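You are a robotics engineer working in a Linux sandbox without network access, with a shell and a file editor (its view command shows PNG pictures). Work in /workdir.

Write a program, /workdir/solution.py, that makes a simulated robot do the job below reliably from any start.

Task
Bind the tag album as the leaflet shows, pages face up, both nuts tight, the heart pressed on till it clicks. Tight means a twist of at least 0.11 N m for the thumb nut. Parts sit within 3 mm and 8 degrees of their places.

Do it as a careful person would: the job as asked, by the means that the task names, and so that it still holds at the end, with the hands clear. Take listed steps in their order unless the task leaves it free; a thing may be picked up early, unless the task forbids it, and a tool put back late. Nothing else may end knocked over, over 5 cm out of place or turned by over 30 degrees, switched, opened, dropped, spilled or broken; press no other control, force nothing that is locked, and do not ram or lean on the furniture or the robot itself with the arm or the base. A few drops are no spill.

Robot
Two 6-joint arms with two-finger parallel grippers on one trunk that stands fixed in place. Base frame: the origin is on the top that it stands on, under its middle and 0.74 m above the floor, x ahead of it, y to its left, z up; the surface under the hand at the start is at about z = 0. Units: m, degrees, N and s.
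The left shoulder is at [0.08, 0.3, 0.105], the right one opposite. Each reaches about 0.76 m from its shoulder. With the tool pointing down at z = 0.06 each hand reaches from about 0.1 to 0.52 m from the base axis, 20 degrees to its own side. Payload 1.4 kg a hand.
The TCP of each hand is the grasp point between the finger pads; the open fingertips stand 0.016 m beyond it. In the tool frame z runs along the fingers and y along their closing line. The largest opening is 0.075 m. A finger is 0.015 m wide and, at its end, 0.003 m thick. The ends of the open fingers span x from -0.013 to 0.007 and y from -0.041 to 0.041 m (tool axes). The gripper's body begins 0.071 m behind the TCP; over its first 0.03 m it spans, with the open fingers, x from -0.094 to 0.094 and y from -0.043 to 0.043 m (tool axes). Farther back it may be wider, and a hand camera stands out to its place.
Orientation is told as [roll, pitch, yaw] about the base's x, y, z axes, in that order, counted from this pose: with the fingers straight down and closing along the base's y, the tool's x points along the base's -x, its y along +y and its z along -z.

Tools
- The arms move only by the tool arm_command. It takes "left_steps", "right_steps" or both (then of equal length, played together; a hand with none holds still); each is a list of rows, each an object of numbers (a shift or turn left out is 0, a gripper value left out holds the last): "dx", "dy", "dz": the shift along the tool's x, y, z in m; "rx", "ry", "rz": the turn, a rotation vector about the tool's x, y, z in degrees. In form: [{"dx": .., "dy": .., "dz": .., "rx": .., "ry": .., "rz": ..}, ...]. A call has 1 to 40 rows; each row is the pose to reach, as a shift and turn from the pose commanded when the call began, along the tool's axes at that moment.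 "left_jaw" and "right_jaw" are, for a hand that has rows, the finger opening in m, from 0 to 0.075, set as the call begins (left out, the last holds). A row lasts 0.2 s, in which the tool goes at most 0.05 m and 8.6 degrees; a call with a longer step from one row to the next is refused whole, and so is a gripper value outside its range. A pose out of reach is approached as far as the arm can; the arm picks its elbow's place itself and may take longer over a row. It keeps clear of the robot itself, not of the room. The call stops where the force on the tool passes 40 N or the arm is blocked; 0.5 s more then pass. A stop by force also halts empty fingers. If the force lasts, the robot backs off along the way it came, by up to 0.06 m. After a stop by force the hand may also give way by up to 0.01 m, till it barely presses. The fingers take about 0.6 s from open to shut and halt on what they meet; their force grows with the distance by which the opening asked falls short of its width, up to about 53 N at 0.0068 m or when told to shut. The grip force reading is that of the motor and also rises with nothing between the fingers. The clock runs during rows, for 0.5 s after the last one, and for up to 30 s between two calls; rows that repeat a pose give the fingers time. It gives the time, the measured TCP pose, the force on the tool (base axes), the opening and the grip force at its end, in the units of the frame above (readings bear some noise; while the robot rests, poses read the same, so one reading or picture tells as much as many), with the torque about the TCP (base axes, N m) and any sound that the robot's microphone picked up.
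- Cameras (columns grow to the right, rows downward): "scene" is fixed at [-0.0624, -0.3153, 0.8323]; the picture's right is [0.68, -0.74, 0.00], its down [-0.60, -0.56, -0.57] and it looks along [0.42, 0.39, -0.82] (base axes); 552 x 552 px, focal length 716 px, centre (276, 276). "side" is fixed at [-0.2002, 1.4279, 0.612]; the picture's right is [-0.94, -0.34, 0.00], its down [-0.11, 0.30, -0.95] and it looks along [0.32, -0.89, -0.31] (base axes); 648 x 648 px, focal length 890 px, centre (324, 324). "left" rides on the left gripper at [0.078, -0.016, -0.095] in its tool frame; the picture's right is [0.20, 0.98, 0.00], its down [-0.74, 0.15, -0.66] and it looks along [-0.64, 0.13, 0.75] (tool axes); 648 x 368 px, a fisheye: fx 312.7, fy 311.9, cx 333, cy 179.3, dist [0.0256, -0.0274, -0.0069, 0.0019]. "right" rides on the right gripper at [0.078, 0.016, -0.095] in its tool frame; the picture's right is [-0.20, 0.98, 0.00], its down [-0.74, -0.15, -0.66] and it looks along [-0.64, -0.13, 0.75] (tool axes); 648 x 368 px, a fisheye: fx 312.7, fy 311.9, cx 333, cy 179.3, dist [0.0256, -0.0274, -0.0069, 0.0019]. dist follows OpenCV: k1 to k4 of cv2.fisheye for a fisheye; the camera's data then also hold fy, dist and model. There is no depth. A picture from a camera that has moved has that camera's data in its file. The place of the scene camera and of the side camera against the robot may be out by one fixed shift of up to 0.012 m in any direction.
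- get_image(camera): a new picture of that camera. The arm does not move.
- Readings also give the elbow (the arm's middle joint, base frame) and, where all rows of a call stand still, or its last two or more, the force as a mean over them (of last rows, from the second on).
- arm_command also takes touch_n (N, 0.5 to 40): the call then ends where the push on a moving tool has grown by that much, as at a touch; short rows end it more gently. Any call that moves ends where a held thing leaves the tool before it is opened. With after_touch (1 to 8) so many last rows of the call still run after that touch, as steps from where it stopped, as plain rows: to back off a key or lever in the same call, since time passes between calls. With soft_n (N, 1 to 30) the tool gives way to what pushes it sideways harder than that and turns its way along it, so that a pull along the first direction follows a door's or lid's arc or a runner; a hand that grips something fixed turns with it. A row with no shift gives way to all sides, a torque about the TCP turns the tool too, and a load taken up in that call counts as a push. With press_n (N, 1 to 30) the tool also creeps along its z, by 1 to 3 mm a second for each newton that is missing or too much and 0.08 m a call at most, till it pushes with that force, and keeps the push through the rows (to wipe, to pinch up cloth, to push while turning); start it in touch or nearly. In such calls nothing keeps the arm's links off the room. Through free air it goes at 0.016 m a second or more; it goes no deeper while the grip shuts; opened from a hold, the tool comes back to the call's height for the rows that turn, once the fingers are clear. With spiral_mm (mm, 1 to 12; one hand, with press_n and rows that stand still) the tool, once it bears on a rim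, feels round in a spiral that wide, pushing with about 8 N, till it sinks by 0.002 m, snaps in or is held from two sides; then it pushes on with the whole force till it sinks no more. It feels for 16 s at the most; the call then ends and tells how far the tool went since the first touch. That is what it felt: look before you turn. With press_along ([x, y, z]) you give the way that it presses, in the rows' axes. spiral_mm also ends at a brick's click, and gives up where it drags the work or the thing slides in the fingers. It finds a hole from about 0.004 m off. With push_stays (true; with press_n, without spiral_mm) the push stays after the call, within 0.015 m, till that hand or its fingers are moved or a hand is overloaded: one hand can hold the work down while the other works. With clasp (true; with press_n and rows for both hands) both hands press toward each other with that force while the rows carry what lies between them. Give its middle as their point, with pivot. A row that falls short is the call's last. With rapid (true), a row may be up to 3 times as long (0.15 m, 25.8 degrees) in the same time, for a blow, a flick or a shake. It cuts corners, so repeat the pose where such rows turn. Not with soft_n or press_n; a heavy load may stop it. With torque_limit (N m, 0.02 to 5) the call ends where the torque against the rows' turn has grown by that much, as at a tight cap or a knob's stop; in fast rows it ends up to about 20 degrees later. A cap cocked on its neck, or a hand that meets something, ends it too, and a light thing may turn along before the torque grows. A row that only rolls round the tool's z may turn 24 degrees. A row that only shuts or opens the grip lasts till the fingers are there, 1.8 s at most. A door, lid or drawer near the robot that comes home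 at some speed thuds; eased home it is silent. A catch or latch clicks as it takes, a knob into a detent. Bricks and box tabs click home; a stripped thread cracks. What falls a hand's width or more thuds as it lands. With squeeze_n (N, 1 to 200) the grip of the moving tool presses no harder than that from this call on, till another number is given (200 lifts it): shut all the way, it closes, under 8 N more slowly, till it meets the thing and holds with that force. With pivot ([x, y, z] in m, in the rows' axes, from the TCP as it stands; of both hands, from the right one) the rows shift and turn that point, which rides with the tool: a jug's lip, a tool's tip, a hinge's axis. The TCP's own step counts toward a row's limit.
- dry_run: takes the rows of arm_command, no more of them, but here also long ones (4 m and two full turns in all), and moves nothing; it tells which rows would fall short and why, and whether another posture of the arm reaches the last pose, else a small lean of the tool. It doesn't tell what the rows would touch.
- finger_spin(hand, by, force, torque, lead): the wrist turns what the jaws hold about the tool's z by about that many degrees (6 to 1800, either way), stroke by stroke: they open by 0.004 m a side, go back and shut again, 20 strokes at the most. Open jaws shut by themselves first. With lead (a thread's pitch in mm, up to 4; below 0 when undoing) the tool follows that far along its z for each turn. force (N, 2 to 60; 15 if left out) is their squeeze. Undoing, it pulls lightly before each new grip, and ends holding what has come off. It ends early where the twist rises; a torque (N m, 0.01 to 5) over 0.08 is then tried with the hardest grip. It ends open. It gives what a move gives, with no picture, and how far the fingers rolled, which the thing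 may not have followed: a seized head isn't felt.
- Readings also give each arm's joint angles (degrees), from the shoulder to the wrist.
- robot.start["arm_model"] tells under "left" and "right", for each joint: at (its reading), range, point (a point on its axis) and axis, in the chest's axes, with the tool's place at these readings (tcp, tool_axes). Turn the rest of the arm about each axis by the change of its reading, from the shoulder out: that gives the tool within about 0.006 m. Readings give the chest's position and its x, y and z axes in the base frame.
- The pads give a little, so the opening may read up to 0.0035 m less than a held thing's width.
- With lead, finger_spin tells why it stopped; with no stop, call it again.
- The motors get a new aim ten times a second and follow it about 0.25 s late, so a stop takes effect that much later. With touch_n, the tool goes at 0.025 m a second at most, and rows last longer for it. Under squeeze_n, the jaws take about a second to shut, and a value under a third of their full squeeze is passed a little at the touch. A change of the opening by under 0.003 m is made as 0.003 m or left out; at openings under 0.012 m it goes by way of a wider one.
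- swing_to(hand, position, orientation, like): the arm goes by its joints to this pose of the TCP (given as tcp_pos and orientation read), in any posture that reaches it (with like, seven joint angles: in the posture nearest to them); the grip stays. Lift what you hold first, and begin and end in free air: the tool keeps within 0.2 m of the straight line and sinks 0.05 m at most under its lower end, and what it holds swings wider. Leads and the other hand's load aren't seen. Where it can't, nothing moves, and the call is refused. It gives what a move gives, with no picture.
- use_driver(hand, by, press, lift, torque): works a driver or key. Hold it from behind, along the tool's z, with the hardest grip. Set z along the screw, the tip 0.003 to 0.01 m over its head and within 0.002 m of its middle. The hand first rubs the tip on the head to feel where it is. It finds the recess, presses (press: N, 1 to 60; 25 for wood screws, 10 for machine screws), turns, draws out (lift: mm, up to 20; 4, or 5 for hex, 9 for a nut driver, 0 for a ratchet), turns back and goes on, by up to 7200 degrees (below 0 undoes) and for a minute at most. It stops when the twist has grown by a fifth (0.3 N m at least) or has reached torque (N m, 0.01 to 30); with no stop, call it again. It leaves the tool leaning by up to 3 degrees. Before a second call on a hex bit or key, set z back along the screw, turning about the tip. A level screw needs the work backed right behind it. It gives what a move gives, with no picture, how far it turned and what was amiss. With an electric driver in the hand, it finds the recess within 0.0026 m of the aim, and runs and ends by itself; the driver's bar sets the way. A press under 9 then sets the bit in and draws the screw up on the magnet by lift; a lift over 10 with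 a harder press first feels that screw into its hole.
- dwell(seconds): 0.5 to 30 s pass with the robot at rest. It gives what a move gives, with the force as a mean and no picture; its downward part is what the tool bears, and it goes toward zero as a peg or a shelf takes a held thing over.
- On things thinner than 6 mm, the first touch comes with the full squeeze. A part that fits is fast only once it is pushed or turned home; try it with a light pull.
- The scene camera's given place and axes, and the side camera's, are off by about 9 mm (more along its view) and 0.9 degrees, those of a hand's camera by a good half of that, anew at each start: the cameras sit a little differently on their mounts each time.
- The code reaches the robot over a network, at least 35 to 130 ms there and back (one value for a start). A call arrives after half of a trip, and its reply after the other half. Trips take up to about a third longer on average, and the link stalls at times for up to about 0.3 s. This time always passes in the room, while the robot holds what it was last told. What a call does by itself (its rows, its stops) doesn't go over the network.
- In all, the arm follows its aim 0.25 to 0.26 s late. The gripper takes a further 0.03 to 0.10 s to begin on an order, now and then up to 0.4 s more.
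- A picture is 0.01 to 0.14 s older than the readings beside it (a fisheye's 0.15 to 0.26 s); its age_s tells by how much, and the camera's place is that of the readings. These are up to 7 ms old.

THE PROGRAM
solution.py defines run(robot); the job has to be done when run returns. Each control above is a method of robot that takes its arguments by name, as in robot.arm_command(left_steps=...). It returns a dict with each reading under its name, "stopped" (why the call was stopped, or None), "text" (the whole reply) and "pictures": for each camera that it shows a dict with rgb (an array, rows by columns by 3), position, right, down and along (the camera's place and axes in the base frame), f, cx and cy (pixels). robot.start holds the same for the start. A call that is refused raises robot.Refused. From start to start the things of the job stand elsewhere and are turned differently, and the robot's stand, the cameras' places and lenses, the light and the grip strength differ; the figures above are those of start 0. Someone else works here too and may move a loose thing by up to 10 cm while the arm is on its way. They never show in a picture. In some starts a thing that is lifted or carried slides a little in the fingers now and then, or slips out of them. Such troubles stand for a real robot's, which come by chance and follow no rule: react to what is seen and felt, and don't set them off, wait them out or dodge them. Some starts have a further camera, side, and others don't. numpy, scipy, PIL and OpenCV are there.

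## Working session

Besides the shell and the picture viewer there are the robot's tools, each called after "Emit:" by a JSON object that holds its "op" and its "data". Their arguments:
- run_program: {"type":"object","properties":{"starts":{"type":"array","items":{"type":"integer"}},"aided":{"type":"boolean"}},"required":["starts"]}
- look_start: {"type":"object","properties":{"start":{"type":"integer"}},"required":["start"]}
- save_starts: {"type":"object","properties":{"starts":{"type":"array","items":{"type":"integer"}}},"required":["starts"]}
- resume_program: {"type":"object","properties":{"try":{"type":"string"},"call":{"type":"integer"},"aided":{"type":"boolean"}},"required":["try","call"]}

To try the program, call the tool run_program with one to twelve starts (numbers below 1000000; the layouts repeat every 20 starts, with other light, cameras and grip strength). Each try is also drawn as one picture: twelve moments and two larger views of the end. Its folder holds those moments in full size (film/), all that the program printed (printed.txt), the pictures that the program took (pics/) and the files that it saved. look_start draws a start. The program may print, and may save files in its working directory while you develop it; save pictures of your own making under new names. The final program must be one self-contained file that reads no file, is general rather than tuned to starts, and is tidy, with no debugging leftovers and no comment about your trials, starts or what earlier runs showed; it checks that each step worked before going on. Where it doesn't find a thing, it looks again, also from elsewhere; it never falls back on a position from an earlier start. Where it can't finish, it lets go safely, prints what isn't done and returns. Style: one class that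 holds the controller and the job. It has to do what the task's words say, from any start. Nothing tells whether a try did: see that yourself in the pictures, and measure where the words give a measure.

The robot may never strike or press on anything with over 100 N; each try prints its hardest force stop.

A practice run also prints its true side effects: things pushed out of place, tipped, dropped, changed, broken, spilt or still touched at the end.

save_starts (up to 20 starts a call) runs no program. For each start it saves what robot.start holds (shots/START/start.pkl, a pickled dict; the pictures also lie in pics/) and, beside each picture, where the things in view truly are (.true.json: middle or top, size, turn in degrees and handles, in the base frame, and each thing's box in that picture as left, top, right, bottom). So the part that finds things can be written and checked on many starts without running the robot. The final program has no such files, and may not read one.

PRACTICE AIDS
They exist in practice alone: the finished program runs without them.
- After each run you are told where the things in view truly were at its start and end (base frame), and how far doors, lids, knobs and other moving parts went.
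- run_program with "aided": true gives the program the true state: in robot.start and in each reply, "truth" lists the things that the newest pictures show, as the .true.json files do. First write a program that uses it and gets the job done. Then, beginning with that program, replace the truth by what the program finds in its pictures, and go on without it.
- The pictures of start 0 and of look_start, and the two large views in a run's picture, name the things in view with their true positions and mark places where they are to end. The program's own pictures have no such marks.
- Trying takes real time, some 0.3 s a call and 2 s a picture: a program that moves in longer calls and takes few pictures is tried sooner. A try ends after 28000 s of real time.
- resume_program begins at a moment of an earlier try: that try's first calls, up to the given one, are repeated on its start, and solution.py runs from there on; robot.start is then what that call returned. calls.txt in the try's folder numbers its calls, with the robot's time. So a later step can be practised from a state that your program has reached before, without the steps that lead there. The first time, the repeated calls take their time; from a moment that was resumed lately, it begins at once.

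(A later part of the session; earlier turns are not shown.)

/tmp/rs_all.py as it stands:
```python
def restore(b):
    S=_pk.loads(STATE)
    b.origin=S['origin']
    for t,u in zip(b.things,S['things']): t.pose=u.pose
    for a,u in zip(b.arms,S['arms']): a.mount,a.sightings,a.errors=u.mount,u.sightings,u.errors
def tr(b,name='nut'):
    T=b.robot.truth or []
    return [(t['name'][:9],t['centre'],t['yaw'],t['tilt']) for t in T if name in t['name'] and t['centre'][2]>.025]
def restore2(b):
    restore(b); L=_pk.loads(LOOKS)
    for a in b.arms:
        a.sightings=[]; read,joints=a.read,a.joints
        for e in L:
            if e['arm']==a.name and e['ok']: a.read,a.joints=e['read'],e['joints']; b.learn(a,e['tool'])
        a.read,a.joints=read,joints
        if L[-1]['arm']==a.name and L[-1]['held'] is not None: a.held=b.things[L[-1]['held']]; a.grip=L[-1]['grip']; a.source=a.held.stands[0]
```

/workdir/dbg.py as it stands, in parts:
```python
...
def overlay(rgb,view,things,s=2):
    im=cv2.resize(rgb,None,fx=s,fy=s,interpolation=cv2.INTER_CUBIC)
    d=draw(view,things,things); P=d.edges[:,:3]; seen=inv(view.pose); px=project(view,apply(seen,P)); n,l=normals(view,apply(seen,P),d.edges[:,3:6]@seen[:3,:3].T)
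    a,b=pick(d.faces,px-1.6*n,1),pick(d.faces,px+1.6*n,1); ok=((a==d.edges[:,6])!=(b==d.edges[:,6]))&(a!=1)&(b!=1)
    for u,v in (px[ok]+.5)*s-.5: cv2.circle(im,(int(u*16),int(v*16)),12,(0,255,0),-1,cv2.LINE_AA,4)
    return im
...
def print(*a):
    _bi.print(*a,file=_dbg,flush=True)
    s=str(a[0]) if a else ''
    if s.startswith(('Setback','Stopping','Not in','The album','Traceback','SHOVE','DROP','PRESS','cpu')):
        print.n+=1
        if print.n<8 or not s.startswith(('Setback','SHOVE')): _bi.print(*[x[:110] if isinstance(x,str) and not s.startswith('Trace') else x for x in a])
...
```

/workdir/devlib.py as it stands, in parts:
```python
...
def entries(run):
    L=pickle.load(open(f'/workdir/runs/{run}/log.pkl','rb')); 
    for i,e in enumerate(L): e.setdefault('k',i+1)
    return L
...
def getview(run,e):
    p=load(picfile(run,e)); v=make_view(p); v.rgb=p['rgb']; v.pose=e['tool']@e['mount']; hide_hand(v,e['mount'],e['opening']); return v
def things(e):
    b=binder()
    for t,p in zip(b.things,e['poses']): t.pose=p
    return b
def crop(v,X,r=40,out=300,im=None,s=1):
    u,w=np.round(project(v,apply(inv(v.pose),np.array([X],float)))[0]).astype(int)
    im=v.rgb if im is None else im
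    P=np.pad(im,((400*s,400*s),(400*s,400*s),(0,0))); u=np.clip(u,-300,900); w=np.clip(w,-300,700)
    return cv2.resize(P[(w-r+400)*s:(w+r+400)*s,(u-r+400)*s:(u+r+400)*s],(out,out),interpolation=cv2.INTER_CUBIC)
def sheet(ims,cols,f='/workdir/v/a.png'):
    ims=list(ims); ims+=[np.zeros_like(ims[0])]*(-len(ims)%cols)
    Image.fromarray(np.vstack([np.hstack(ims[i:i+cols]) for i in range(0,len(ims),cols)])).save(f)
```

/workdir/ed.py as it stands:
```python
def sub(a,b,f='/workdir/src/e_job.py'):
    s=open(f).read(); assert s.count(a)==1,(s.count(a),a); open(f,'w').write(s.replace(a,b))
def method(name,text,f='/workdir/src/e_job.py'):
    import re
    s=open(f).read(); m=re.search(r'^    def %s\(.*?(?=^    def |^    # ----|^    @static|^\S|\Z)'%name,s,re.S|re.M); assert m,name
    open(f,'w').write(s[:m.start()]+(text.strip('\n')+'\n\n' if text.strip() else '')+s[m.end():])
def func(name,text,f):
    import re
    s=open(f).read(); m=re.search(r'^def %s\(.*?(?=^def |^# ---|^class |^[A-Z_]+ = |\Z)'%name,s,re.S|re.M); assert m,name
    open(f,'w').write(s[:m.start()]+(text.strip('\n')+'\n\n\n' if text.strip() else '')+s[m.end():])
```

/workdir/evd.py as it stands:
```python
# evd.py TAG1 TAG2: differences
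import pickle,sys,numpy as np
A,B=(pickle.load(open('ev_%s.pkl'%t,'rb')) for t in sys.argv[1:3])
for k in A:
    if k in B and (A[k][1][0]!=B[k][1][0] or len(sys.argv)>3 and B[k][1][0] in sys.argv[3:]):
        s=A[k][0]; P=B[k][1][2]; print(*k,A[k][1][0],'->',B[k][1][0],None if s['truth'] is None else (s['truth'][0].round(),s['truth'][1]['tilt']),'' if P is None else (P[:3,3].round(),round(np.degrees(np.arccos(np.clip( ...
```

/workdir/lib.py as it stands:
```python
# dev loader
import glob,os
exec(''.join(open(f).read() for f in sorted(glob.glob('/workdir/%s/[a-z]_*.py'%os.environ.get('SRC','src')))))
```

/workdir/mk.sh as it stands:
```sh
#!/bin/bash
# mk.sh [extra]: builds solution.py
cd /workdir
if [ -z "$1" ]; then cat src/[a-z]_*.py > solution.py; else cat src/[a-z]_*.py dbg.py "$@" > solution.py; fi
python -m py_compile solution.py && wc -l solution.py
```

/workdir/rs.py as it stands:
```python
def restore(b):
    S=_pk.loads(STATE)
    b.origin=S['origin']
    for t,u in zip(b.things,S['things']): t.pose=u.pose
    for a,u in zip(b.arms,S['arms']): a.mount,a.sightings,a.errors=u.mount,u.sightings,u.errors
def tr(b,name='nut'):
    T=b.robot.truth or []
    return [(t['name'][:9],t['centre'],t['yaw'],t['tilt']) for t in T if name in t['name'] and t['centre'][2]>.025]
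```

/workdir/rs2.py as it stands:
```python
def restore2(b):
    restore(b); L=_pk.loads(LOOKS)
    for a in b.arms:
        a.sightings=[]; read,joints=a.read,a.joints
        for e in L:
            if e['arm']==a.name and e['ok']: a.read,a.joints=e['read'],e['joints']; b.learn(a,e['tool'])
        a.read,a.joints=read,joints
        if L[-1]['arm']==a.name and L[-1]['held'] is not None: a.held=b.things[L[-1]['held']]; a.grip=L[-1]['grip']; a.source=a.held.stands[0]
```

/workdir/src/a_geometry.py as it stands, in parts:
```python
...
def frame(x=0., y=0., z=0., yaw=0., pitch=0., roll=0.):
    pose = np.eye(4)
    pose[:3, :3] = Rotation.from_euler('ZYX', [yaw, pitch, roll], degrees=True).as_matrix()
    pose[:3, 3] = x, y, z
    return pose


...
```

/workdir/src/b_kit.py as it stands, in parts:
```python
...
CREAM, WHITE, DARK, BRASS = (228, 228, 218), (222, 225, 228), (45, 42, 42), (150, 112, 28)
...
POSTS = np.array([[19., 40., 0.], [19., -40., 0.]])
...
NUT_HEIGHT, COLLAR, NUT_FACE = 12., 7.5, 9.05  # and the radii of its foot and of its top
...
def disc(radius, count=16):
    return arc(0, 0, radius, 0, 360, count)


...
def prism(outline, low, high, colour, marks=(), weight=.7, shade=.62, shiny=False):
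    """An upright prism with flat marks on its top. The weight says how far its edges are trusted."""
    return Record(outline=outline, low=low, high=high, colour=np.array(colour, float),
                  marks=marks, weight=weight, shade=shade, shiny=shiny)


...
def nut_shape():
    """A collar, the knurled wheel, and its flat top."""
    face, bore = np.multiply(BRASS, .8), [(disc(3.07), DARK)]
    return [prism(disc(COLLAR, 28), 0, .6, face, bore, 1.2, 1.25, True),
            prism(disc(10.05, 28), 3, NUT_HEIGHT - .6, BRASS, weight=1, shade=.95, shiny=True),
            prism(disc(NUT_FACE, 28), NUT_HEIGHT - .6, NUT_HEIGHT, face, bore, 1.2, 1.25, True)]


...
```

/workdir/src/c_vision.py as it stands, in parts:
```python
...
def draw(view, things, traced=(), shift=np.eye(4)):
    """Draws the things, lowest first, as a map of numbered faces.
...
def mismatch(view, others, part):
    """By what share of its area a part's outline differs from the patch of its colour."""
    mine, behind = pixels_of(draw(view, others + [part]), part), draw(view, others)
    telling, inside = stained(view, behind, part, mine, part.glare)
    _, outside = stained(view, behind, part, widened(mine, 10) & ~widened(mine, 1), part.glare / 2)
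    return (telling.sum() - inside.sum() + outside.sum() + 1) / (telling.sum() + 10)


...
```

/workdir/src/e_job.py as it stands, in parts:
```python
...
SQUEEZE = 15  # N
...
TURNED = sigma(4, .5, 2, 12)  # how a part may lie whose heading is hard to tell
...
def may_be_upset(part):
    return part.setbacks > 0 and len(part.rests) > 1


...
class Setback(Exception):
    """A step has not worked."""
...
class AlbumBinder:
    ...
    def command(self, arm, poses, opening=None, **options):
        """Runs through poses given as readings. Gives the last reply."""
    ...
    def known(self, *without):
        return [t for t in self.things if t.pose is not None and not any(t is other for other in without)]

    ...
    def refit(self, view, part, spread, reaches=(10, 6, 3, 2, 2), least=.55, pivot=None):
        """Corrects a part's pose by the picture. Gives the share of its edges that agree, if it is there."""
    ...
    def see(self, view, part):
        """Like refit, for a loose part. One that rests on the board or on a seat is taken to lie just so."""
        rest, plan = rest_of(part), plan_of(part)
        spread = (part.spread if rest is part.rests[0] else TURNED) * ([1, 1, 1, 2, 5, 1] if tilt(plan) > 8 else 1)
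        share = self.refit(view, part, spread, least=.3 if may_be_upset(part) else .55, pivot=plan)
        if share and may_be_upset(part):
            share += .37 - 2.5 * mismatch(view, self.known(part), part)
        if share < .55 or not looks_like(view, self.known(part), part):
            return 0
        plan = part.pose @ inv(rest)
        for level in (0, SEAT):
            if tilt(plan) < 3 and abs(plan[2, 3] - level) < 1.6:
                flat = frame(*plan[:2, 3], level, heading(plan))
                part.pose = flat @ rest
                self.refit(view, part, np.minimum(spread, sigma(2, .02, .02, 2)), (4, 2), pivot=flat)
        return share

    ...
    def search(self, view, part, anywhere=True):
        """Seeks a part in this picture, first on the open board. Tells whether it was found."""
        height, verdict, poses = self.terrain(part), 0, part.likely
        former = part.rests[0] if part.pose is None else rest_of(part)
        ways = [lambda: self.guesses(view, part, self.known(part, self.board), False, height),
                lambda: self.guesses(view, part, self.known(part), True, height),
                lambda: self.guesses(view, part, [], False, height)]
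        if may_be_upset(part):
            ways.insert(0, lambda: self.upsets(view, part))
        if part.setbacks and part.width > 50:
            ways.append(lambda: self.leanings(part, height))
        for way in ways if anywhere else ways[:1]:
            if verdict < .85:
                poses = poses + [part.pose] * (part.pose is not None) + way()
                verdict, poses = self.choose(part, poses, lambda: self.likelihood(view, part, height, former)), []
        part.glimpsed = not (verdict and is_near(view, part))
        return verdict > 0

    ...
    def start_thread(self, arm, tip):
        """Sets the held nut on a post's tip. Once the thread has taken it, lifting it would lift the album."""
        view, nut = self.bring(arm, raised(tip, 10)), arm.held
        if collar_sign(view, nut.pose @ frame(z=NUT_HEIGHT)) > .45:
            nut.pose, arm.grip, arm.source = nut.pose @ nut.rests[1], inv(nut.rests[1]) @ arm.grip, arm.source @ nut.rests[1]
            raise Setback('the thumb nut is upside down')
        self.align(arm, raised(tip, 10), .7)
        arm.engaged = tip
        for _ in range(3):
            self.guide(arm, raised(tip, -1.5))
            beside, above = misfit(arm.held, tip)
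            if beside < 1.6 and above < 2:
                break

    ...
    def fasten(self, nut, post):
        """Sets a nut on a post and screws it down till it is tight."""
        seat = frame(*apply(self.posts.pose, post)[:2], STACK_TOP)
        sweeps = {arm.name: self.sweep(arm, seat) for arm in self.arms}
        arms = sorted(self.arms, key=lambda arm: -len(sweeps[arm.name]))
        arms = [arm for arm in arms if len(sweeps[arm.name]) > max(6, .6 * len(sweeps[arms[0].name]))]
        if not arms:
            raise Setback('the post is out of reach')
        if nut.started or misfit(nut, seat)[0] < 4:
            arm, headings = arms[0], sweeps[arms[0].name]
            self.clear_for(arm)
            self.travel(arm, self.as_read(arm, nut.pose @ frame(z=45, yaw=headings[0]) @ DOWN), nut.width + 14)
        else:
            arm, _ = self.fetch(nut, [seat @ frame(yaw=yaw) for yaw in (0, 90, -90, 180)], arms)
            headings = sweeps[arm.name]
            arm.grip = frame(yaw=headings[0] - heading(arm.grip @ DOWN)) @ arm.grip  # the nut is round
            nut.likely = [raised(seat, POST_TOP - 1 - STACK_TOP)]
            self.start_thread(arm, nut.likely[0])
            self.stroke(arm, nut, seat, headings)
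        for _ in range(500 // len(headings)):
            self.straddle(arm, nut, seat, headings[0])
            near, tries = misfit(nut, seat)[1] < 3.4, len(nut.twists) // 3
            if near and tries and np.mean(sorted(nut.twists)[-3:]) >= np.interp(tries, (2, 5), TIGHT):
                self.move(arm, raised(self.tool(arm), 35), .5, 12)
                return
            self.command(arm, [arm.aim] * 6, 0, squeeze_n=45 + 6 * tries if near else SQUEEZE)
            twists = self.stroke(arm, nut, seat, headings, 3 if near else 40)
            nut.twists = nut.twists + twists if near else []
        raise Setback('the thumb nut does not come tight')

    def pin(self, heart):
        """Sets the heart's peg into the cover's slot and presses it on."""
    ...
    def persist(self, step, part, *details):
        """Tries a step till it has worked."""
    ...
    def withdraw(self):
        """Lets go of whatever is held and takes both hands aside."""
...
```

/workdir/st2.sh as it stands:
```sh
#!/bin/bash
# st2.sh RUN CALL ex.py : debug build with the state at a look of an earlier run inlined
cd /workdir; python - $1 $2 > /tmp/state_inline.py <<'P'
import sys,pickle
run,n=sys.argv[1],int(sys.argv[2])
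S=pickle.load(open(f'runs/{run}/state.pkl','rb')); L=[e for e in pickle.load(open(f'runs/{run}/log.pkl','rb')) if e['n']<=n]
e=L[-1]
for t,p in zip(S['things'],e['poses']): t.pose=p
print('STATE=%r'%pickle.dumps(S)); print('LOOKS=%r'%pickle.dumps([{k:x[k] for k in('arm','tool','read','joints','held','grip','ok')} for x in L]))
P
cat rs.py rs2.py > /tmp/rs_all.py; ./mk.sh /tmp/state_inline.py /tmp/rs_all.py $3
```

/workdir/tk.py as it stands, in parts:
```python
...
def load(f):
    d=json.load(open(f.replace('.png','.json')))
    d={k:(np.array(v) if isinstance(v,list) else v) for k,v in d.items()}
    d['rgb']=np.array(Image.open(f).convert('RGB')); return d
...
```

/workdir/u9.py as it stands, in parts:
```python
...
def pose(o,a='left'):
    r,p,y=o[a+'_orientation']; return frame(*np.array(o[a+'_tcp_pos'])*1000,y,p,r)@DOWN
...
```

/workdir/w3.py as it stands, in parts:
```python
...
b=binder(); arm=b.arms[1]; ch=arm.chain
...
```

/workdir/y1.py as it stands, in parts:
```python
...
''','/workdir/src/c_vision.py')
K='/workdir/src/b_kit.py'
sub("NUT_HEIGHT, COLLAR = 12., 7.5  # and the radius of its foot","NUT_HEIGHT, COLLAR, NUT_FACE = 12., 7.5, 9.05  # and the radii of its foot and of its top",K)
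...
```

View /workdir/v/a.png

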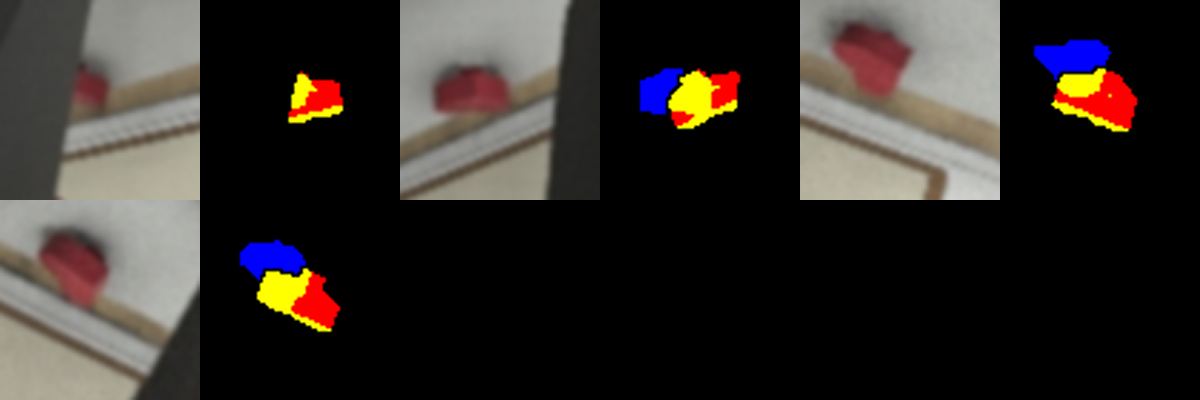

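```bash
cd /workdir; python - <<'EOF'
from ed import *
sub("share += .37 - 2.5","share += .42 - 2.5")
sub("""            nut.pose, arm.grip, arm.source = nut.pose @ nut.rests[1], inv(nut.rests[1]) @ arm.grip, arm.source @ nut.rests[1]
""","""            flip = nut.rests[1]
            nut.pose, arm.grip, arm.source = nut.pose @ flip, inv(flip) @ arm.grip, arm.source @ flip
""")
sub("""            self.command(arm, [arm.aim] * 6, 0, squeeze_n=45 + 6 * tries if near else SQUEEZE)
""","""            self.command(arm, [arm.aim] * 6, 0, squeeze_n=45 + 6 * tries if near else SQUEEZE)
            if arm.opening < COLLAR * 1.5:
                self.command(arm, [arm.aim] * 3, nut.width + 14)
                nut.pose, nut.started = None, False
                raise Setback('the thumb nut has come off its post')
""")
EOF
timeout 570 python evs.py n2 nut heart;  python evd.py new n2 WRONG | cut -c1-140
```

```text
heart/MISS:1 heart/TURNED:1 heart/WRONG:2 heart/hidden:1 heart/ok:31 nut/MISS:15 nut/TURNED:8 nut/WRONG:2 nut/hidden:9 nut/ok:81
cpu mean 5.5 max 19.2
036_start15 637 14 MISS -> ok (array([ 148., -146.,    6.]), 0) (array([ 149., -148.,    0.]), 0)
037_start0 452 13 TURNED -> ok (array([-17.,  39.,  36.]), 180) (array([-18.,  42.,  49.]), 178)
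037_start0 459 13 TURNED -> MISS (array([-17.,  39.,  36.]), 180) 
037_start0 466 13 TURNED -> ok (array([-17.,  39.,  36.]), 180) (array([-17.,  42.,  49.]), 179)
037_start0 473 13 TURNED -> ok (array([-17.,  39.,  36.]), 180) (array([-16.,  39.,  43.]), 180)
039_start10 439 13 MISS -> ok (array([-28.,  21.,  42.]), 0) (array([-28.,  21.,  37.]), 0)
039_start10 492 13 MISS -> ok (array([-28.,  21.,  42.]), 0) (array([-28.,  21.,  37.]), 1)
039_start10 657 14 MISS -> ok (array([-31., -27.,  42.]), 0) (array([-30., -27.,  37.]), 1)
039_start10 827 15 WRONG -> MISS (array([-14.,  -4.,  42.]), 90) 
039_start12 575 13 MISS -> ok (array([-13.,  22.,  40.]), 90) (array([-13.,  27.,  41.]), 91)
039_start12 577 13 MISS -> ok (array([-13.,  22.,  40.]), 90) (array([-15.,  15.,  41.]), 89)
039_start12 580 13 WRONG -> ok (array([-13.,  22.,  40.]), 90) (array([-12.,  27.,  41.]), 89)
039_start12 619 13 MISS -> ok (array([-13.,  22.,  40.]), 90) (array([-15.,  15.,  41.]), 89)
054_start31 808 15 ok -> WRONG (array([-40., -42.,  44.]), 26) (array([-38., -35.,  46.]), 175)
054_start31 811 15 ok -> TURNED (array([-40., -42.,  44.]), 26) (array([-38., -44.,  46.]), 180)
054_start37 492 13 TURNED -> ok (array([-44.,  79.,  10.]), 90) (array([-42.,  72.,  10.]), 90)
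054_start37 497 13 TURNED -> ok (array([-44.,  79.,  10.]), 90) (array([-39.,  83.,  10.]), 90)
054_start37 831 15 TURNED -> ok (array([-70., -84.,   8.]), 180) (array([-69., -84.,   9.]), 180)
054_start37 833 15 TURNED -> ok (array([-70., -84.,   8.]), 180) (array([-70., -84.,   9.]), 180)
054_start37 851 15 MISS -> WRONG (array([-70., -84.,   8.]), 180) (array([-66., -94.,   9.]), 90)
054_start37 868 15 MISS -> ok (array([ 12., 115.,  12.]), 90) (array([ 11., 115.,  12.]), 90)
054_start37 901 15 WRONG -> ok (array([ 15., 115.,  12.]), 90) (array([ 14., 114.,  12.]), 90)
054_start37 966 15 TURNED -> ok (array([ 10., 116.,   8.]), 180) (array([ 10., 116.,   9.]), 180)
054_start37 999 15 WRONG -> ok (array([ 11., 117.,  12.]), 90) (array([ 10., 117.,  12.]), 90)
054_start42 438 13 TURNED -> MISS (array([-17.,  40.,  36.]), 180) 
054_start42 440 13 TURNED -> MISS (array([-17.,  40.,  36.]), 180) 
054_start55 649 14 WRONG -> ok (array([-11., -45.,  40.]), 38) (array([ -9., -43.,  31.]), 0)
054_start55 662 14 MISS -> ok (array([ -9., -46.,  40.]), 90) (array([-13., -42.,  42.]), 93)
054_start55 668 14 ok -> WRONG (array([ -9., -46.,  40.]), 90) (array([ -7., -51.,  31.]), 0)
054_start55 671 14 MISS -> ok (array([ -9., -46.,  40.]), 90) (array([ -3., -50.,  41.]), 90)
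054_start55 677 14 WRONG -> ok (array([ -9., -46.,  40.]), 90) (array([-13., -42.,  41.]), 92)
054_start55 682 14 WRONG -> ok (array([ -9., -46.,  40.]), 90) (array([ -8., -53.,  41.]), 90)
054_start55 693 14 WRONG -> ok (array([ -9., -46.,  40.]), 90) (array([-13., -42.,  41.]), 93)
054_start55 695 14 WRONG -> MISS (array([ -9., -46.,  40.]), 90) 
054_start55 738 14 WRONG -> ok (array([-10., -45.,  40.]), 85) (array([-15., -42.,  42.]), 91)
054_start55 750 14 MISS -> ok (array([ -9., -46.,  40.]), 90) (array([-13., -42.,  41.]), 92)
054_start55 752 14 MISS -> ok (array([ -9., -46.,  40.]), 90) (array([-13., -43.,  41.]), 92)
054_start55 754 14 WRONG -> ok (array([ -9., -46.,  40.]), 90) (array([-13., -43.,  41.]), 90)
054_start55 757 14 WRONG -> WRONG (array([ -9., -46.,  40.]), 90) (array([ -5., -51.,  31.]), 0)
054_start55 763 14 TURNED -> ok (array([ -9., -46.,  40.]), 90) (array([ -4., -52.,  41.]), 89)
054_start55 770 14 WRONG -> MISS (array([ -9., -46.,  40.]), 90) 
054_start55 782 14 MISS -> ok (array([ -9., -46.,  40.]), 90) (array([-13., -42.,  41.]), 93)
054_start55 804 14 TURNED -> MISS (array([ 45., -84.,  10.]), 90) 
054_start55 808 14 TURNED -> MISS (array([ 45., -84.,  10.]), 90) 
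040_start28 600 15 MISS -> ok (array([132., -53.,   8.]), 26) (array([132., -52.,   5.]), 26)
```

```bash
cd /workdir; cat > x19.py <<'EOF'
from devlib import *
B=pickle.load(open('ev_n2.pkl','rb')); o=[]
for k,(s,r) in B.items():
    if (s['run'],s['n']) in [('054_start55',n) for n in (804,808,770,695)]+[('039_start12',590),('054_start31',811)]:
        e={e['n']:e for e in entries(s['run'])}[s['n']]; v=getview(s['run'],e); b=things(e); t=b.things[s['h']]; t.setbacks=1; c=s['truth'][0]; best=[]
        rest=t.rests[2 if s['h']<15 else 0]
        for yaw in range(0,360,20):
            plan=frame(c[0],c[1],round(c[2]-(9.5 if s['h']<15 else 7.5),1),yaw); t.pose=plan@rest
            sh=b.refit(v,t,TURNED,least=.2,pivot=plan)
            if sh: m=mismatch(v,b.known(t),t); best.append((sh+.42-2.5*m,sh,m,t.pose))
        q,sh,m,t.pose=max(best,key=lambda x:x[0]); print(k,'%.2f %.2f %.2f'%(q,sh,m),t.pose[:3,3].round())
        d=draw(v,b.known()); im=d.colours[d.faces].clip(0,255).astype(np.uint8)
        o+=[crop(v,c,35,200,overlay(v.rgb,v,[t],4),4),crop(v,c,35,200,im)]
sheet(o,6)
EOF
python x19.py
```

```text
('039_start12', 590, 13) 0.69 0.49 0.09 [-12.  28.  41.]
('054_start31', 811, 15) 0.93 0.64 0.05 [-40. -43.  41.]
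('054_start55', 695, 14) 0.45 0.47 0.18 [ -4. -51.  41.]
('054_start55', 770, 14) 0.54 0.41 0.12 [-12. -42.  41.]
('054_start55', 804, 14) 0.53 0.48 0.15 [ 46. -77.  10.]
('054_start55', 808, 14) 0.83 0.71 0.12 [ 46. -78.  10.]
```

View /workdir/v/a.png

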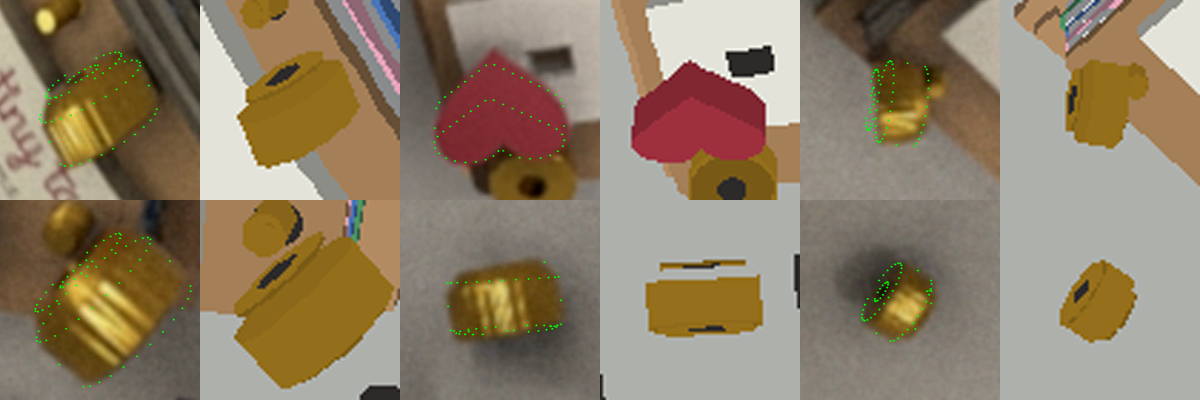

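```bash
cd /workdir; python - <<'EOF'
from ed import *
K='/workdir/src/b_kit.py'
sub('''"""A collar, the knurled wheel, and its flat top."""''','''"""A collar that widens to the knurled wheel, and its flat top."""''',K)
sub("""            prism(disc(10.05, 28), 3,""","""            prism(disc(8.1, 28), .6, 1.8, BRASS, weight=.4, shade=.95, shiny=True),
            prism(disc(9.1, 28), 1.8, 3, BRASS, weight=.4, shade=.95, shiny=True),
            prism(disc(10.05, 28), 3,""",K)
sub("""            if verdict < .85:
                poses =""","""            if verdict < (1.15 if may_be_upset(part) else .85):
                poses =""")
EOF
python x19.py; timeout 570 python evs.py n3 nut heart;  python evd.py n2 n3 WRONG | cut -c1-140
```

```text
('039_start12', 590, 13) 0.79 0.56 0.08 [-14.  16.  41.]
('054_start31', 811, 15) 0.93 0.64 0.05 [-40. -43.  41.]
('054_start55', 695, 14) 0.73 0.62 0.12 [ -5. -50.  41.]
('054_start55', 770, 14) 0.74 0.49 0.07 [ -3. -49.  41.]
('054_start55', 804, 14) 0.92 0.81 0.12 [ 44. -77.  10.]
('054_start55', 808, 14) 0.77 0.67 0.13 [ 46. -78.  10.]
Still running in the background as job /tmp/bash_jobs.1000/d5d0fc842861 (pid 14514).
```

```bash
cd /workdir; sleep 20; cat /tmp/bash_jobs.1000/d5d0fc842861/stdout /tmp/bash_jobs.1000/d5d0fc842861/stderr | tail -30; pgrep -f evs.py; for r in 25 42; do sed -n '/== thumb nut/,$p' runs/054_start$r/debug.txt | head -9 | cut -c1-120; done
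```

```text
('039_start12', 590, 13) 0.79 0.56 0.08 [-14.  16.  41.]
('054_start31', 811, 15) 0.93 0.64 0.05 [-40. -43.  41.]
('054_start55', 695, 14) 0.73 0.62 0.12 [ -5. -50.  41.]
('054_start55', 770, 14) 0.74 0.49 0.07 [ -3. -49.  41.]
('054_start55', 804, 14) 0.92 0.81 0.12 [ 44. -77.  10.]
('054_start55', 808, 14) 0.77 0.67 0.13 [ 46. -78.  10.]
heart/MISS:1 heart/TURNED:1 heart/WRONG:2 heart/hidden:1 heart/ok:31 nut/MISS:9 nut/TURNED:8 nut/WRONG:2 nut/hidden:9 nut/ok:87
cpu mean 7.2 max 18.9
037_start0 438 13 TURNED -> ok (array([-17.,  39.,  36.]), 180) (array([-17.,  42.,  49.]), 179)
037_start0 445 13 TURNED -> ok (array([-17.,  39.,  36.]), 180) (array([-18.,  42.,  49.]), 179)
037_start0 459 13 MISS -> ok (array([-17.,  39.,  36.]), 180) (array([-18.,  42.,  49.]), 179)
037_start0 473 13 ok -> TURNED (array([-17.,  39.,  36.]), 180) (array([-15.,  39.,  31.]), 2)
039_start12 575 13 ok -> MISS (array([-13.,  22.,  40.]), 90) 
039_start12 577 13 ok -> MISS (array([-13.,  22.,  40.]), 90) 
039_start12 590 13 MISS -> ok (array([-13.,  22.,  40.]), 90) (array([-14.,  28.,  41.]), 91)
039_start12 600 13 MISS -> ok (array([-13.,  22.,  40.]), 90) (array([-14.,  28.,  41.]), 92)
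039_start12 610 13 MISS -> ok (array([-13.,  22.,  40.]), 90) (array([-14.,  28.,  41.]), 91)
054_start31 808 15 WRONG -> WRONG (array([-40., -42.,  44.]), 26) (array([-39., -35.,  46.]), 174)
054_start37 851 15 WRONG -> WRONG (array([-70., -84.,   8.]), 180) (array([-66., -94.,   9.]), 90)
054_start42 438 13 MISS -> ok (array([-17.,  40.,  36.]), 180) (array([-19.,  42.,  49.]), 178)
054_start42 440 13 MISS -> ok (array([-17.,  40.,  36.]), 180) (array([-19.,  42.,  49.]), 179)
054_start55 668 14 WRONG -> TURNED (array([ -9., -46.,  40.]), 90) (array([-10., -48.,  34.]), 30)
054_start55 679 14 MISS -> ok (array([ -9., -46.,  40.]), 90) (array([-12., -43.,  41.]), 89)
054_start55 682 14 ok -> WRONG (array([ -9., -46.,  40.]), 90) (array([ -7., -50.,  32.]), 20)
054_start55 757 14 WRONG -> WRONG (array([ -9., -46.,  40.]), 90) (array([ -5., -51.,  31.]), 0)
054_start55 770 14 MISS -> ok (array([ -9., -46.,  40.]), 90) (array([-13., -43.,  41.]), 88)
== thumb nut call 635 t 1245
  search 637 thumb nut (array([133.93,  93.84,   0.  ]), 0, 0, 'rest', 0)
TAKE 642 thumb nut left 36 [-0.  0. 20.] [-120.    0.    0.] ()
DROP 652 thumb nut 31 41 [-16.02  42.15  70.23]
Setback: dropped on purpose [652].
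  search 654 thumb nut (array([-23.57,  66.73,   5.02]), -1, 24, 'rest', 0)
  search 656 thumb nut (array([-23.46,  66.62,   4.47]), -2, 25, 'rest', 0)
TAKE 661 thumb nut left 36 [-0. -0. 20.] [90.  0.  0.] ()
  search 665 thumb nut (array([-24.05,  66.5 ,   4.86]), -7, 25, 'rest', 0)
== thumb nut call 388 t 998
  search 390 thumb nut (array([99.17, 53.61,  0.  ]), 0, 0, 'rest', 0)
TAKE 395 thumb nut left 36 [ 0. -0. 20.] [-120.    0.    0.] ()
DROP 405 thumb nut 20 45 [-6.98 65.48 71.08]
Setback: dropped on purpose [405].
  search 407 thumb nut (array([23.94, 97.97,  0.  ]), 0, 0, 'rest', 0)
  search 409 thumb nut (array([24.22, 98.27,  0.  ]), 0, 0, 'rest', 0)
TAKE 414 thumb nut left 36 [ 0. -0. 20.] [-120.    0.    0.] ()
  search 419 thumb nut (array([24.86, 99.93,  0.  ]), 0, 0, 'rest', 0)
```

```bash
cd /workdir; cat > ex21.py <<'EOF'
VERBOSE=False
def main(b):
    restore2(b); k=[a.held for a in b.arms if a.held][0]; i=[k is t for t in b.nuts].index(True); p=b.nuts[i]; p.setbacks=1; p.pose=None
    for a in b.arms: a.parked=a.held is None; a.held=None
    try: b.persist(b.fasten,p,POSTS[i])
    finally: b.withdraw(); _bi.print(open('debug.txt').read()[:2500])
EOF
./st2.sh 054_start25 652 ex21.py
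```

```text
1958 solution.py
```

Emit:
{"op": "resume_program", "data": {"try": "054_start25", "call": 652, "aided": true}}

```text
start 25: the program ran to its end; ended at 1798 s after 227 calls; force stops 0; side effects: none; picture: runs/056_start25/film.png
truly, at the start (base frame, m): spine strip middle [0.207, 0.005, 0.021], turned 0.0 degrees; album page middle [0.277, 0.32, 0.022], turned -90.0 degrees; spine strip middle [0.207, -0.041, 0.021], turned 0.0 degrees; album page middle [0.177, 0.32, 0.022], turned -90.0 degrees; spine strip middle [0.207, -0.087, 0.021], turned 0.0 degrees; album page middle [0.372, 0.32, 0.022], turned -90.0 degrees; spine strip middle [0.207, -0.133, 0.021], turned 0.0 degrees; album front cover middle [0.367, -0.075, 0.023], turned -90.0 degrees; thumb nut middle [0.389, 0.024, 0.017], turned 120.0 degrees; thumb nut middle [0.405, 0.214, 0.017], turned 19.0 degrees; heart brad middle [0.299, -0.012, 0.018], turned 43.0 degrees; folded teal t-shirt middle [0.232, -0.284, 0.03], turned -89.0 degrees; folded teal t-shirt middle [0.238, -0.279, 0.01], turned -91.0 degrees; album leaflet middle [0.542, 0.12, 0.133], turned -90.0 degrees; album kit board middle [0.272, 0.12, 0.01], turned -90.0 degrees; album back cover middle [0.237, 0.12, 0.029], turned -90.0 degrees
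truly, at the end (base frame, m): spine strip middle [0.256, 0.12, 0.015], turned 90.0 degrees; album page middle [0.237, 0.12, 0.021], turned -90.0 degrees; spine strip middle [0.256, 0.12, 0.022], turned -90.0 degrees; album page middle [0.238, 0.12, 0.027], turned -90.0 degrees; spine strip middle [0.256, 0.121, 0.029], turned -90.0 degrees; album page middle [0.237, 0.12, 0.034], turned -90.0 degrees; spine strip middle [0.256, 0.12, 0.036], turned -90.0 degrees; album front cover middle [0.237, 0.12, 0.042], turned -90.0 degrees; thumb nut middle [0.389, 0.024, 0.017], turned 120.0 degrees; thumb nut middle [0.317, 0.205, 0.017], turned -21.0 degrees; heart brad middle [0.29, -0.01, 0.018], turned 40.0 degrees; folded teal t-shirt middle [0.232, -0.284, 0.03], turned -89.0 degrees; folded teal t-shirt middle [0.238, -0.279, 0.01], turned -91.0 degrees; yellow t-shirt middle [0.264, 0.533, 0.037], its own corners (two of the hem, then the upper outer ends) [[0.278, 0.484, 0.005], [0.218, 0.502, 0.006], [0.177, 0.531, 0.005], [0.277, 0.568, 0.006]], the middle of its top edge [0.218, 0.515, 0.051], 18% lying open; t-shirt basket middle [0.252, 0.53, 0.033], turned 0.0 degrees; album back cover middle [0.237, 0.12, 0.029], turned -90.0 degrees
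urn about the tool's z of: [140.0, -100.0] / the left forearm leant on something, up to 42 N / hardest press of base, trunk or arm so far: 42 N / stops so far: 1 / stopped in row 4 (left hand): the arm was blocked (forearm on something outside); the commanded pose is now the measured one
Setback: the left arm was stopped: stopped in row 4 (left hand): the arm was blocked (forearm on something outside); the commanded pose is now the measured one [37].
TAKE 42 thumb nut left 36 [-0.   0.  -6.5] [180.   0. 180.] ()
  search 46 thumb nut (array([47.35, 86.43, 12.  ]), -159, 0, 'rest', 1)
  held: opening 19.2 grip [-0.2 -0.  -6.5] [-175.   -0. -180.]
LAYBY 49 thumb nut [45. 85. 12.] 180.0
TAKE 55 thumb nut left 36 [-7.2  0.  -5.9] [180. -31. 180.] ()
   [62 arm_command] stopped in row 7 (left hand): the arm was blocked (forearm on something outside); the commanded pose is now the measured one | left joints allow a turn about the tool's z of: [140.0, -100.0] / the left forearm leant on something, up to 43 N / hardest press of base, trunk or arm so far: 43 N / stops so far: 2 / stopped in row 7 (left hand): the arm was blocked (forearm on something outside); the commanded pose is now the measured one
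Setback: the left arm was stopped: stopped in row 7 (left hand): the arm was blocked (forearm on something outside); the commanded pose is now the measured one [62].
TAKE 65 thumb nut left 36 [-7.2 -0.  -5.9] [-180.  -31. -180.] ()
   [66 arm_command] stopped in row 6 (left hand): the arm was blocked (forearm on something outside); the commanded pose is now the measured one | left joints allow a turn about the tool's z of: [140.0, -100.0] / the left forearm leant on something, up to 11 N / hardest press of base, trunk or arm so far: 43 N / stops so far: 3 / stopped in row 6 (left hand): the
Traceback (most recent call last):
  File "solution.py", line 1932, in run
    try: main(b)
         ~~~~^^^
  File "solution.py", line 1957, in main
    try: b.persist(b.fasten,p,POSTS[i])
         ~~~~~~~~~^^^^^^^^^^^^^^^^^^^^^
  File "solution.py", line 1910, in persist
    print('== %s call %d t %.0f'%(part.name,self.robot.n,self.robot.t)); super().persist(step,part,*d)
                                                                         ~~~~~~~~~~~~~~~^^^^^^^^^^^^^^
  File "solution.py", line 1806, in persist
    raise Setback(f'the {part.name} could not be put in its place')
<run_path>.Setback: the thumb nut could not be put in its place [225]

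cpu 69.507453999 t 1798.0
```

```bash
cd /workdir; grep -v '^   \[' runs/056_start25/debug.txt | cut -c1-130 | head -40; python - <<'EOF'
from devlib import *
run='056_start25'
C={n:(k,kw,o) for n,k,kw,o in pickle.load(open(f'runs/{run}/calls.pkl','rb'))}
for n in list(range(28,40)):
    k,kw,o=C[n]
    a='left' if 'left_steps' in kw else 'right'
    if k=='arm_command': print(n,a,len(kw[a+'_steps']),o[a+'_tcp_pos'],o[a+'_orientation'],o[a+'_joint angles'],o[a+'_elbow'],(o['stopped'] or '')[:30])
EOF
```

```text
== thumb nut call 0 t 0
  search 2 thumb nut (array([-21.36,  68.21,   4.54]), 1, 23, 'rest', 0)
  search 4 thumb nut (array([-22.66,  68.38,   4.41]), 0, 22, 'rest', 0)
TAKE 9 thumb nut left 36 [-0. -0. 20.] [-90.   0.   0.] ()
  search 13 thumb nut (array([-23.16,  68.84,   4.12]), -1, 23, 'rest', 0)
Setback: the thumb nut is upside down [19].
LAYBY 19 thumb nut [45. 85. 12.] 180.0
  search 26 thumb nut (array([47.32, 85.76, 12.  ]), 179, 0, 'rest', 1)
TAKE 28 thumb nut left 36 [-7.2 -0.  -5.9] [180. -31. 180.] ()
Setback: the left arm was stopped: stopped in row 4 (left hand): the arm was blocked (forearm on something outside); the commanded
TAKE 42 thumb nut left 36 [-0.   0.  -6.5] [180.   0. 180.] ()
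  search 46 thumb nut (array([47.35, 86.43, 12.  ]), -159, 0, 'rest', 1)
  held: opening 19.2 grip [-0.2 -0.  -6.5] [-175.   -0. -180.]
LAYBY 49 thumb nut [45. 85. 12.] 180.0
TAKE 55 thumb nut left 36 [-7.2  0.  -5.9] [180. -31. 180.] ()
Setback: the left arm was stopped: stopped in row 7 (left hand): the arm was blocked (forearm on something outside); the commanded
TAKE 65 thumb nut left 36 [-7.2 -0.  -5.9] [-180.  -31. -180.] ()
Setback: the left arm was stopped: stopped in row 6 (left hand): the arm was blocked (forearm on something outside); the commanded
TAKE 69 thumb nut left 36 [-7.2 -0.  -5.9] [-180.  -31. -180.] ()
Setback: the left arm was stopped: stopped in row 6 (left hand): the arm was blocked (forearm on something outside); the commanded
TAKE 79 thumb nut left 36 [-7.2 -0.  -5.9] [-180.  -31. -180.] ()
Setback: the left arm was stopped: stopped in row 6 (left hand): the arm was blocked (forearm on something outside); the commanded
TAKE 83 thumb nut left 36 [-7.2 -0.  -5.9] [-180.  -31. -180.] ()
Setback: the left arm was stopped: stopped in row 6 (left hand): the arm was blocked (forearm on something outside); the commanded
TAKE 93 thumb nut left 36 [-7.2  0.  -5.9] [-180.  -31. -180.] ()
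Setback: the left arm was stopped: stopped in row 6 (left hand): the arm was blocked (forearm on something outside); the commanded
TAKE 103 thumb nut left 36 [-7.2  0.  -5.9] [-180.  -31. -180.] ()
Setback: the left arm was stopped: stopped in row 5 (left hand): the arm was blocked (forearm on something outside); the commanded
TAKE 113 thumb nut left 36 [-7.2  0.  -5.9] [-180.  -31. -180.] ()
Setback: the left arm was stopped: stopped in row 7 (left hand): the arm was blocked (forearm on something outside); the commanded
TAKE 123 thumb nut left 36 [-7.2  0.  -8.3] [180. -31. 180.] ()
Setback: the left arm was stopped: stopped in row 6 (left hand): the arm was blocked (forearm on something outside); the commanded
TAKE 133 thumb nut left 36 [-7.2  0.  -8.4] [180. -31. 180.] ()
Setback: the left arm was stopped: stopped in row 7 (left hand): the arm was blocked (forearm on something outside); the commanded
TAKE 145 thumb nut left 36 [-0.   0.  -6.5] [-180.    0. -180.] ()
  search 149 thumb nut (array([47.37, 84.3 , 12.  ]), -174, 0, 'rest', 1)
  held: opening 18.9 grip [-0.3  0.1 -6.5] [173.   0. 180.]
LAYBY 152 thumb nut [45. 85. 12.] 180.0
TAKE 158 thumb nut left 36 [-7.2  0.  -5.9] [180. -31. 180.] ()
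Setback: the left arm was stopped: stopped in row 8 (left hand): the arm was blocked (forearm on something outside); the commanded
29 left 34 [0.3296, 0.1995, 0.0506] [0.7, 22.0, 3.3] [14.6, 34.3, 0.0, 84.7, 82.4, 84.1, 16.6] [0.2232, 0.258, 0.323] 
31 left 20 [0.3171, 0.1955, 0.0387] [1.2, 25.0, 10.3] [13.6, 34.3, 0.0, 89.1, 80.3, 81.3, 21.7] [0.2241, 0.26, 0.3231] 
33 left 19 [0.3187, 0.1983, 0.0343] [1.4, 25.2, 10.3] [13.2, 35.0, 0.0, 89.0, 79.8, 81.6, 21.4] [0.2269, 0.2612, 0.321] 
35 left 18 [0.3183, 0.202, 0.0324] [2.0, 26.3, 9.5] [12.9, 36.2, 0.0, 88.3, 80.7, 82.1, 20.1] [0.231, 0.2608, 0.3181] 
37 left 19 [0.3163, 0.1986, 0.0438] [1.6, 25.9, 8.9] [13.5, 34.7, 0.0, 87.8, 82.3, 81.9, 20.3] [0.2251, 0.2601, 0.3221] stopped in row 4 (left hand): 
38 left 16 [0.319, 0.2026, 0.0867] [-4.2, 15.8, 7.2] [12.2, 22.6, 0.0, 90.9, 80.1, 80.9, 18.9] [0.179, 0.274, 0.3489] 
```

View /workdir/runs/056_start25/film.png

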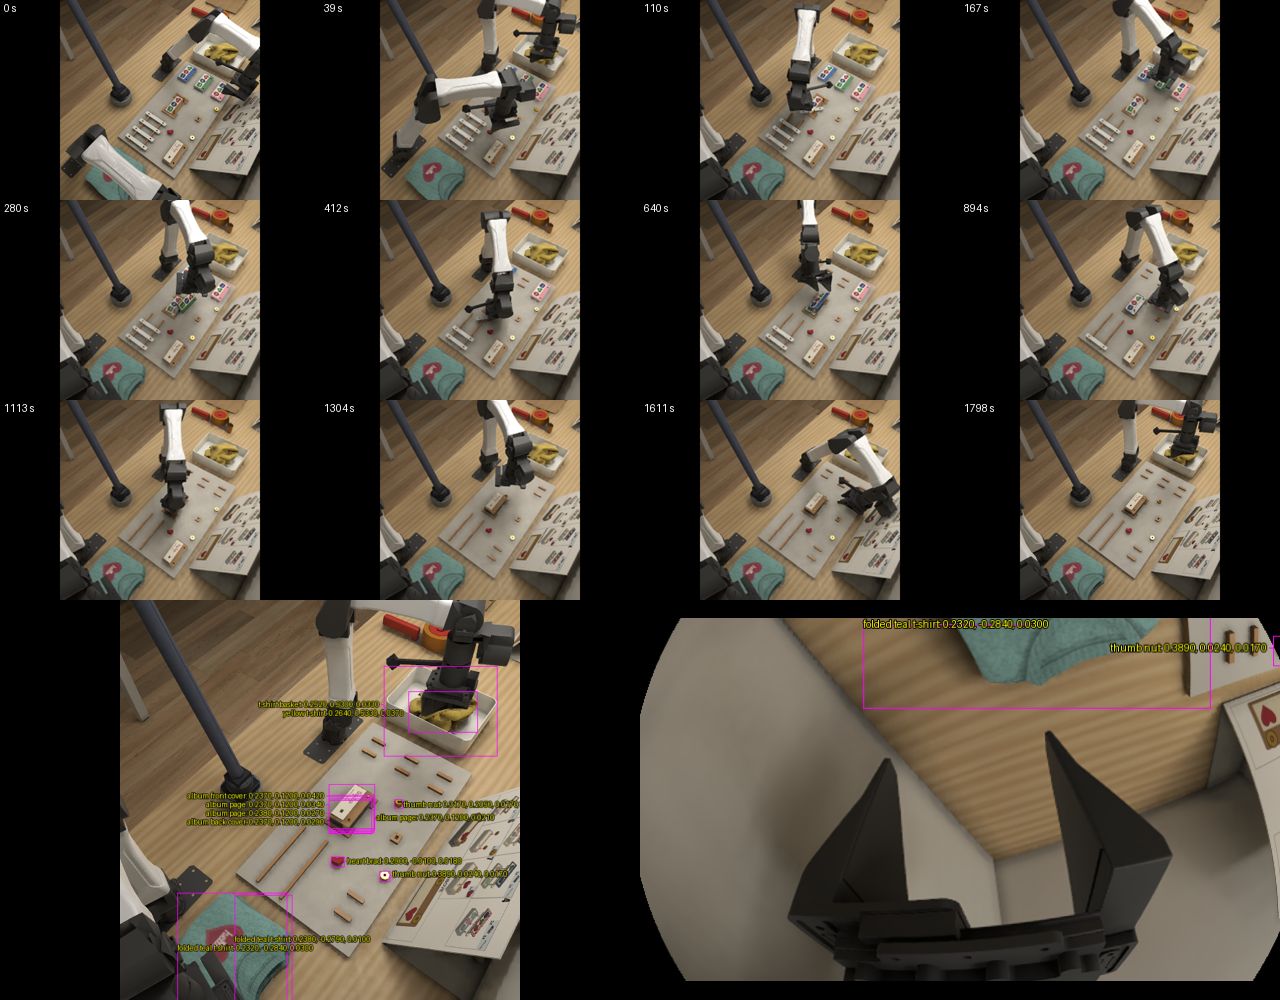

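```bash
cd /workdir; head -3 runs/056_start25/calls.txt; wc -l runs/056_start25/calls.txt; python - <<'EOF'
from PIL import Image
import glob
f=sorted(glob.glob('/workdir/runs/056_start25/film/*')); print(f)
EOF
cat > ex22.py <<'EOF'
def main(b):
    for c in ('scene','side'):
        try: b.robot.get_image(camera=c)
        except Exception as e: print(e)
    print('cpu',b.robot.start['left_joint angles'],b.robot.start['left_tcp_pos'])
EOF
./mk.sh ex22.py; python - <<'EOF'
import pickle
s=pickle.load(open('/workdir/shots/0/start.pkl','rb')); m=s['arm_model']['left']
for k in m: print(k,m[k])
EOF
```

```text
1 6.2 s arm_command
2 6.3 s get_image
3 11.7 s arm_command
879 runs/056_start25/calls.txt
['/workdir/runs/056_start25/film/00_0s.png', '/workdir/runs/056_start25/film/01_39s.png', '/workdir/runs/056_start25/film/02_110s.png', '/workdir/runs/056_start25/film/03_167s.png', '/workdir/runs/056_start25/film/04_280s.png', '/workdir/runs/056_start25/film/05_412s.png', '/workdir/runs/056_start25/film/06_640s.png', '/workdir/runs/056_start25/film/07_894s.png', '/workdir/runs/056_start25/film/08_1113s.png', '/workdir/runs/056_start25/film/09_1304s.png', '/workdir/runs/056_start25/film/10_1611s.png', '/workdir/runs/056_start25/film/11_1798s.png']
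1939 solution.py
at [0.4, 25.71, 0.0, 76.59, 79.09, 89.76, 0.4]
range [[-148.0, 173.0], [-88.0, 118.0], [0.0, 0.0], [2.0, 175.0], [-88.0, 88.0], [2.0, 178.0], [-118.0, 118.0]]
point [[0.06, 0.3, -0.0409], [0.08, 0.2998, 0.0], [0.08, 0.2998, 0.0], [0.1945, 0.299, 0.2379], [0.4467, 0.2973, 0.2444], [0.4844, 0.2971, 0.1694], [0.444, 0.2972, 0.1351]]
axis [[0.0, 0.0, -1.0], [0.0069, 1.0, 0.0], [0.0, 0.0, 0.0], [0.0069, 1.0, 0.0], [0.0069, 1.0, 0.0], [0.9997, -0.0069, -0.0241], [0.0241, 0.0039, 0.9997]]
slides [False, False, False, False, False, False, False]
tcp [0.3969, 0.2967, 0.0052]
tool_axes [[-0.9997, 0.0, 0.0241], [-0.0001, 1.0, -0.0039], [-0.0241, -0.0039, -0.9997]]
```

Emit:
{"op": "resume_program", "data": {"try": "056_start25", "call": 687, "aided": true}}

```text
start 25: the program ran to its end; ended at 1398 s after 2 calls; force stops 0; side effects: album leaflet is still touched; picture: runs/057_start25/film.png
truly, at the start (base frame, m): spine strip middle [0.207, 0.005, 0.021], turned 0.0 degrees; album page middle [0.277, 0.32, 0.022], turned -90.0 degrees; spine strip middle [0.207, -0.041, 0.021], turned 0.0 degrees; album page middle [0.177, 0.32, 0.022], turned -90.0 degrees; spine strip middle [0.207, -0.087, 0.021], turned 0.0 degrees; album page middle [0.372, 0.32, 0.022], turned -90.0 degrees; spine strip middle [0.207, -0.133, 0.021], turned 0.0 degrees; album front cover middle [0.367, -0.075, 0.023], turned -90.0 degrees; thumb nut middle [0.389, 0.024, 0.017], turned 120.0 degrees; thumb nut middle [0.405, 0.214, 0.017], turned 19.0 degrees; heart brad middle [0.299, -0.012, 0.018], turned 43.0 degrees; folded teal t-shirt middle [0.232, -0.284, 0.03], turned -89.0 degrees; folded teal t-shirt middle [0.238, -0.279, 0.01],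 turned -91.0 degrees; album leaflet middle [0.542, 0.12, 0.133], turned -90.0 degrees; album kit board middle [0.272, 0.12, 0.01], turned -90.0 degrees; album back cover middle [0.237, 0.12, 0.029], turned -90.0 degrees
truly, at the end (base frame, m): album page middle [0.237, 0.12, 0.021], turned -90.0 degrees; album page middle [0.238, 0.12, 0.027], turned -90.0 degrees; album page middle [0.237, 0.12, 0.034], turned -90.0 degrees; album front cover middle [0.237, 0.12, 0.042], turned -90.0 degrees; thumb nut middle [0.389, 0.024, 0.017], turned 120.0 degrees; thumb nut middle [0.319, 0.206, 0.017], turned -8.0 degrees; heart brad middle [0.29, -0.01, 0.018], turned 40.0 degrees; album kit board middle [0.272, 0.12, 0.01], turned -90.0 degrees; album back cover middle [0.237, 0.12, 0.029], turned -90.0 degrees; folded teal t-shirt middle [0.232, -0.284, 0.03], turned -89.0 degrees; folded teal t-shirt middle [0.238, -0.279, 0.01], turned -91.0 degrees; album leaflet middle [0.554, 0.12, 0.133], turned -90.0 degrees; yellow t-shirt middle [0.264, 0.533, 0.037], its own corners (two of the hem, then the upper outer ends) [[0.278, 0.484, 0.005], [0.218, 0.502, 0.006], [0.177, 0.531, 0.005], [0.277, 0.568, 0.006]], the middle of its top edge [0.218, 0.515, 0.051], 18% lying open; t-shirt basket middle [0.252, 0.53, 0.033], turned 0.0 degrees
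cpu [12.9, 36.2, 0.0, 88.3, 80.7, 82.1, 20.1] [0.3182, 0.2018, 0.0323]
cpu 0.497822256 t 0
```

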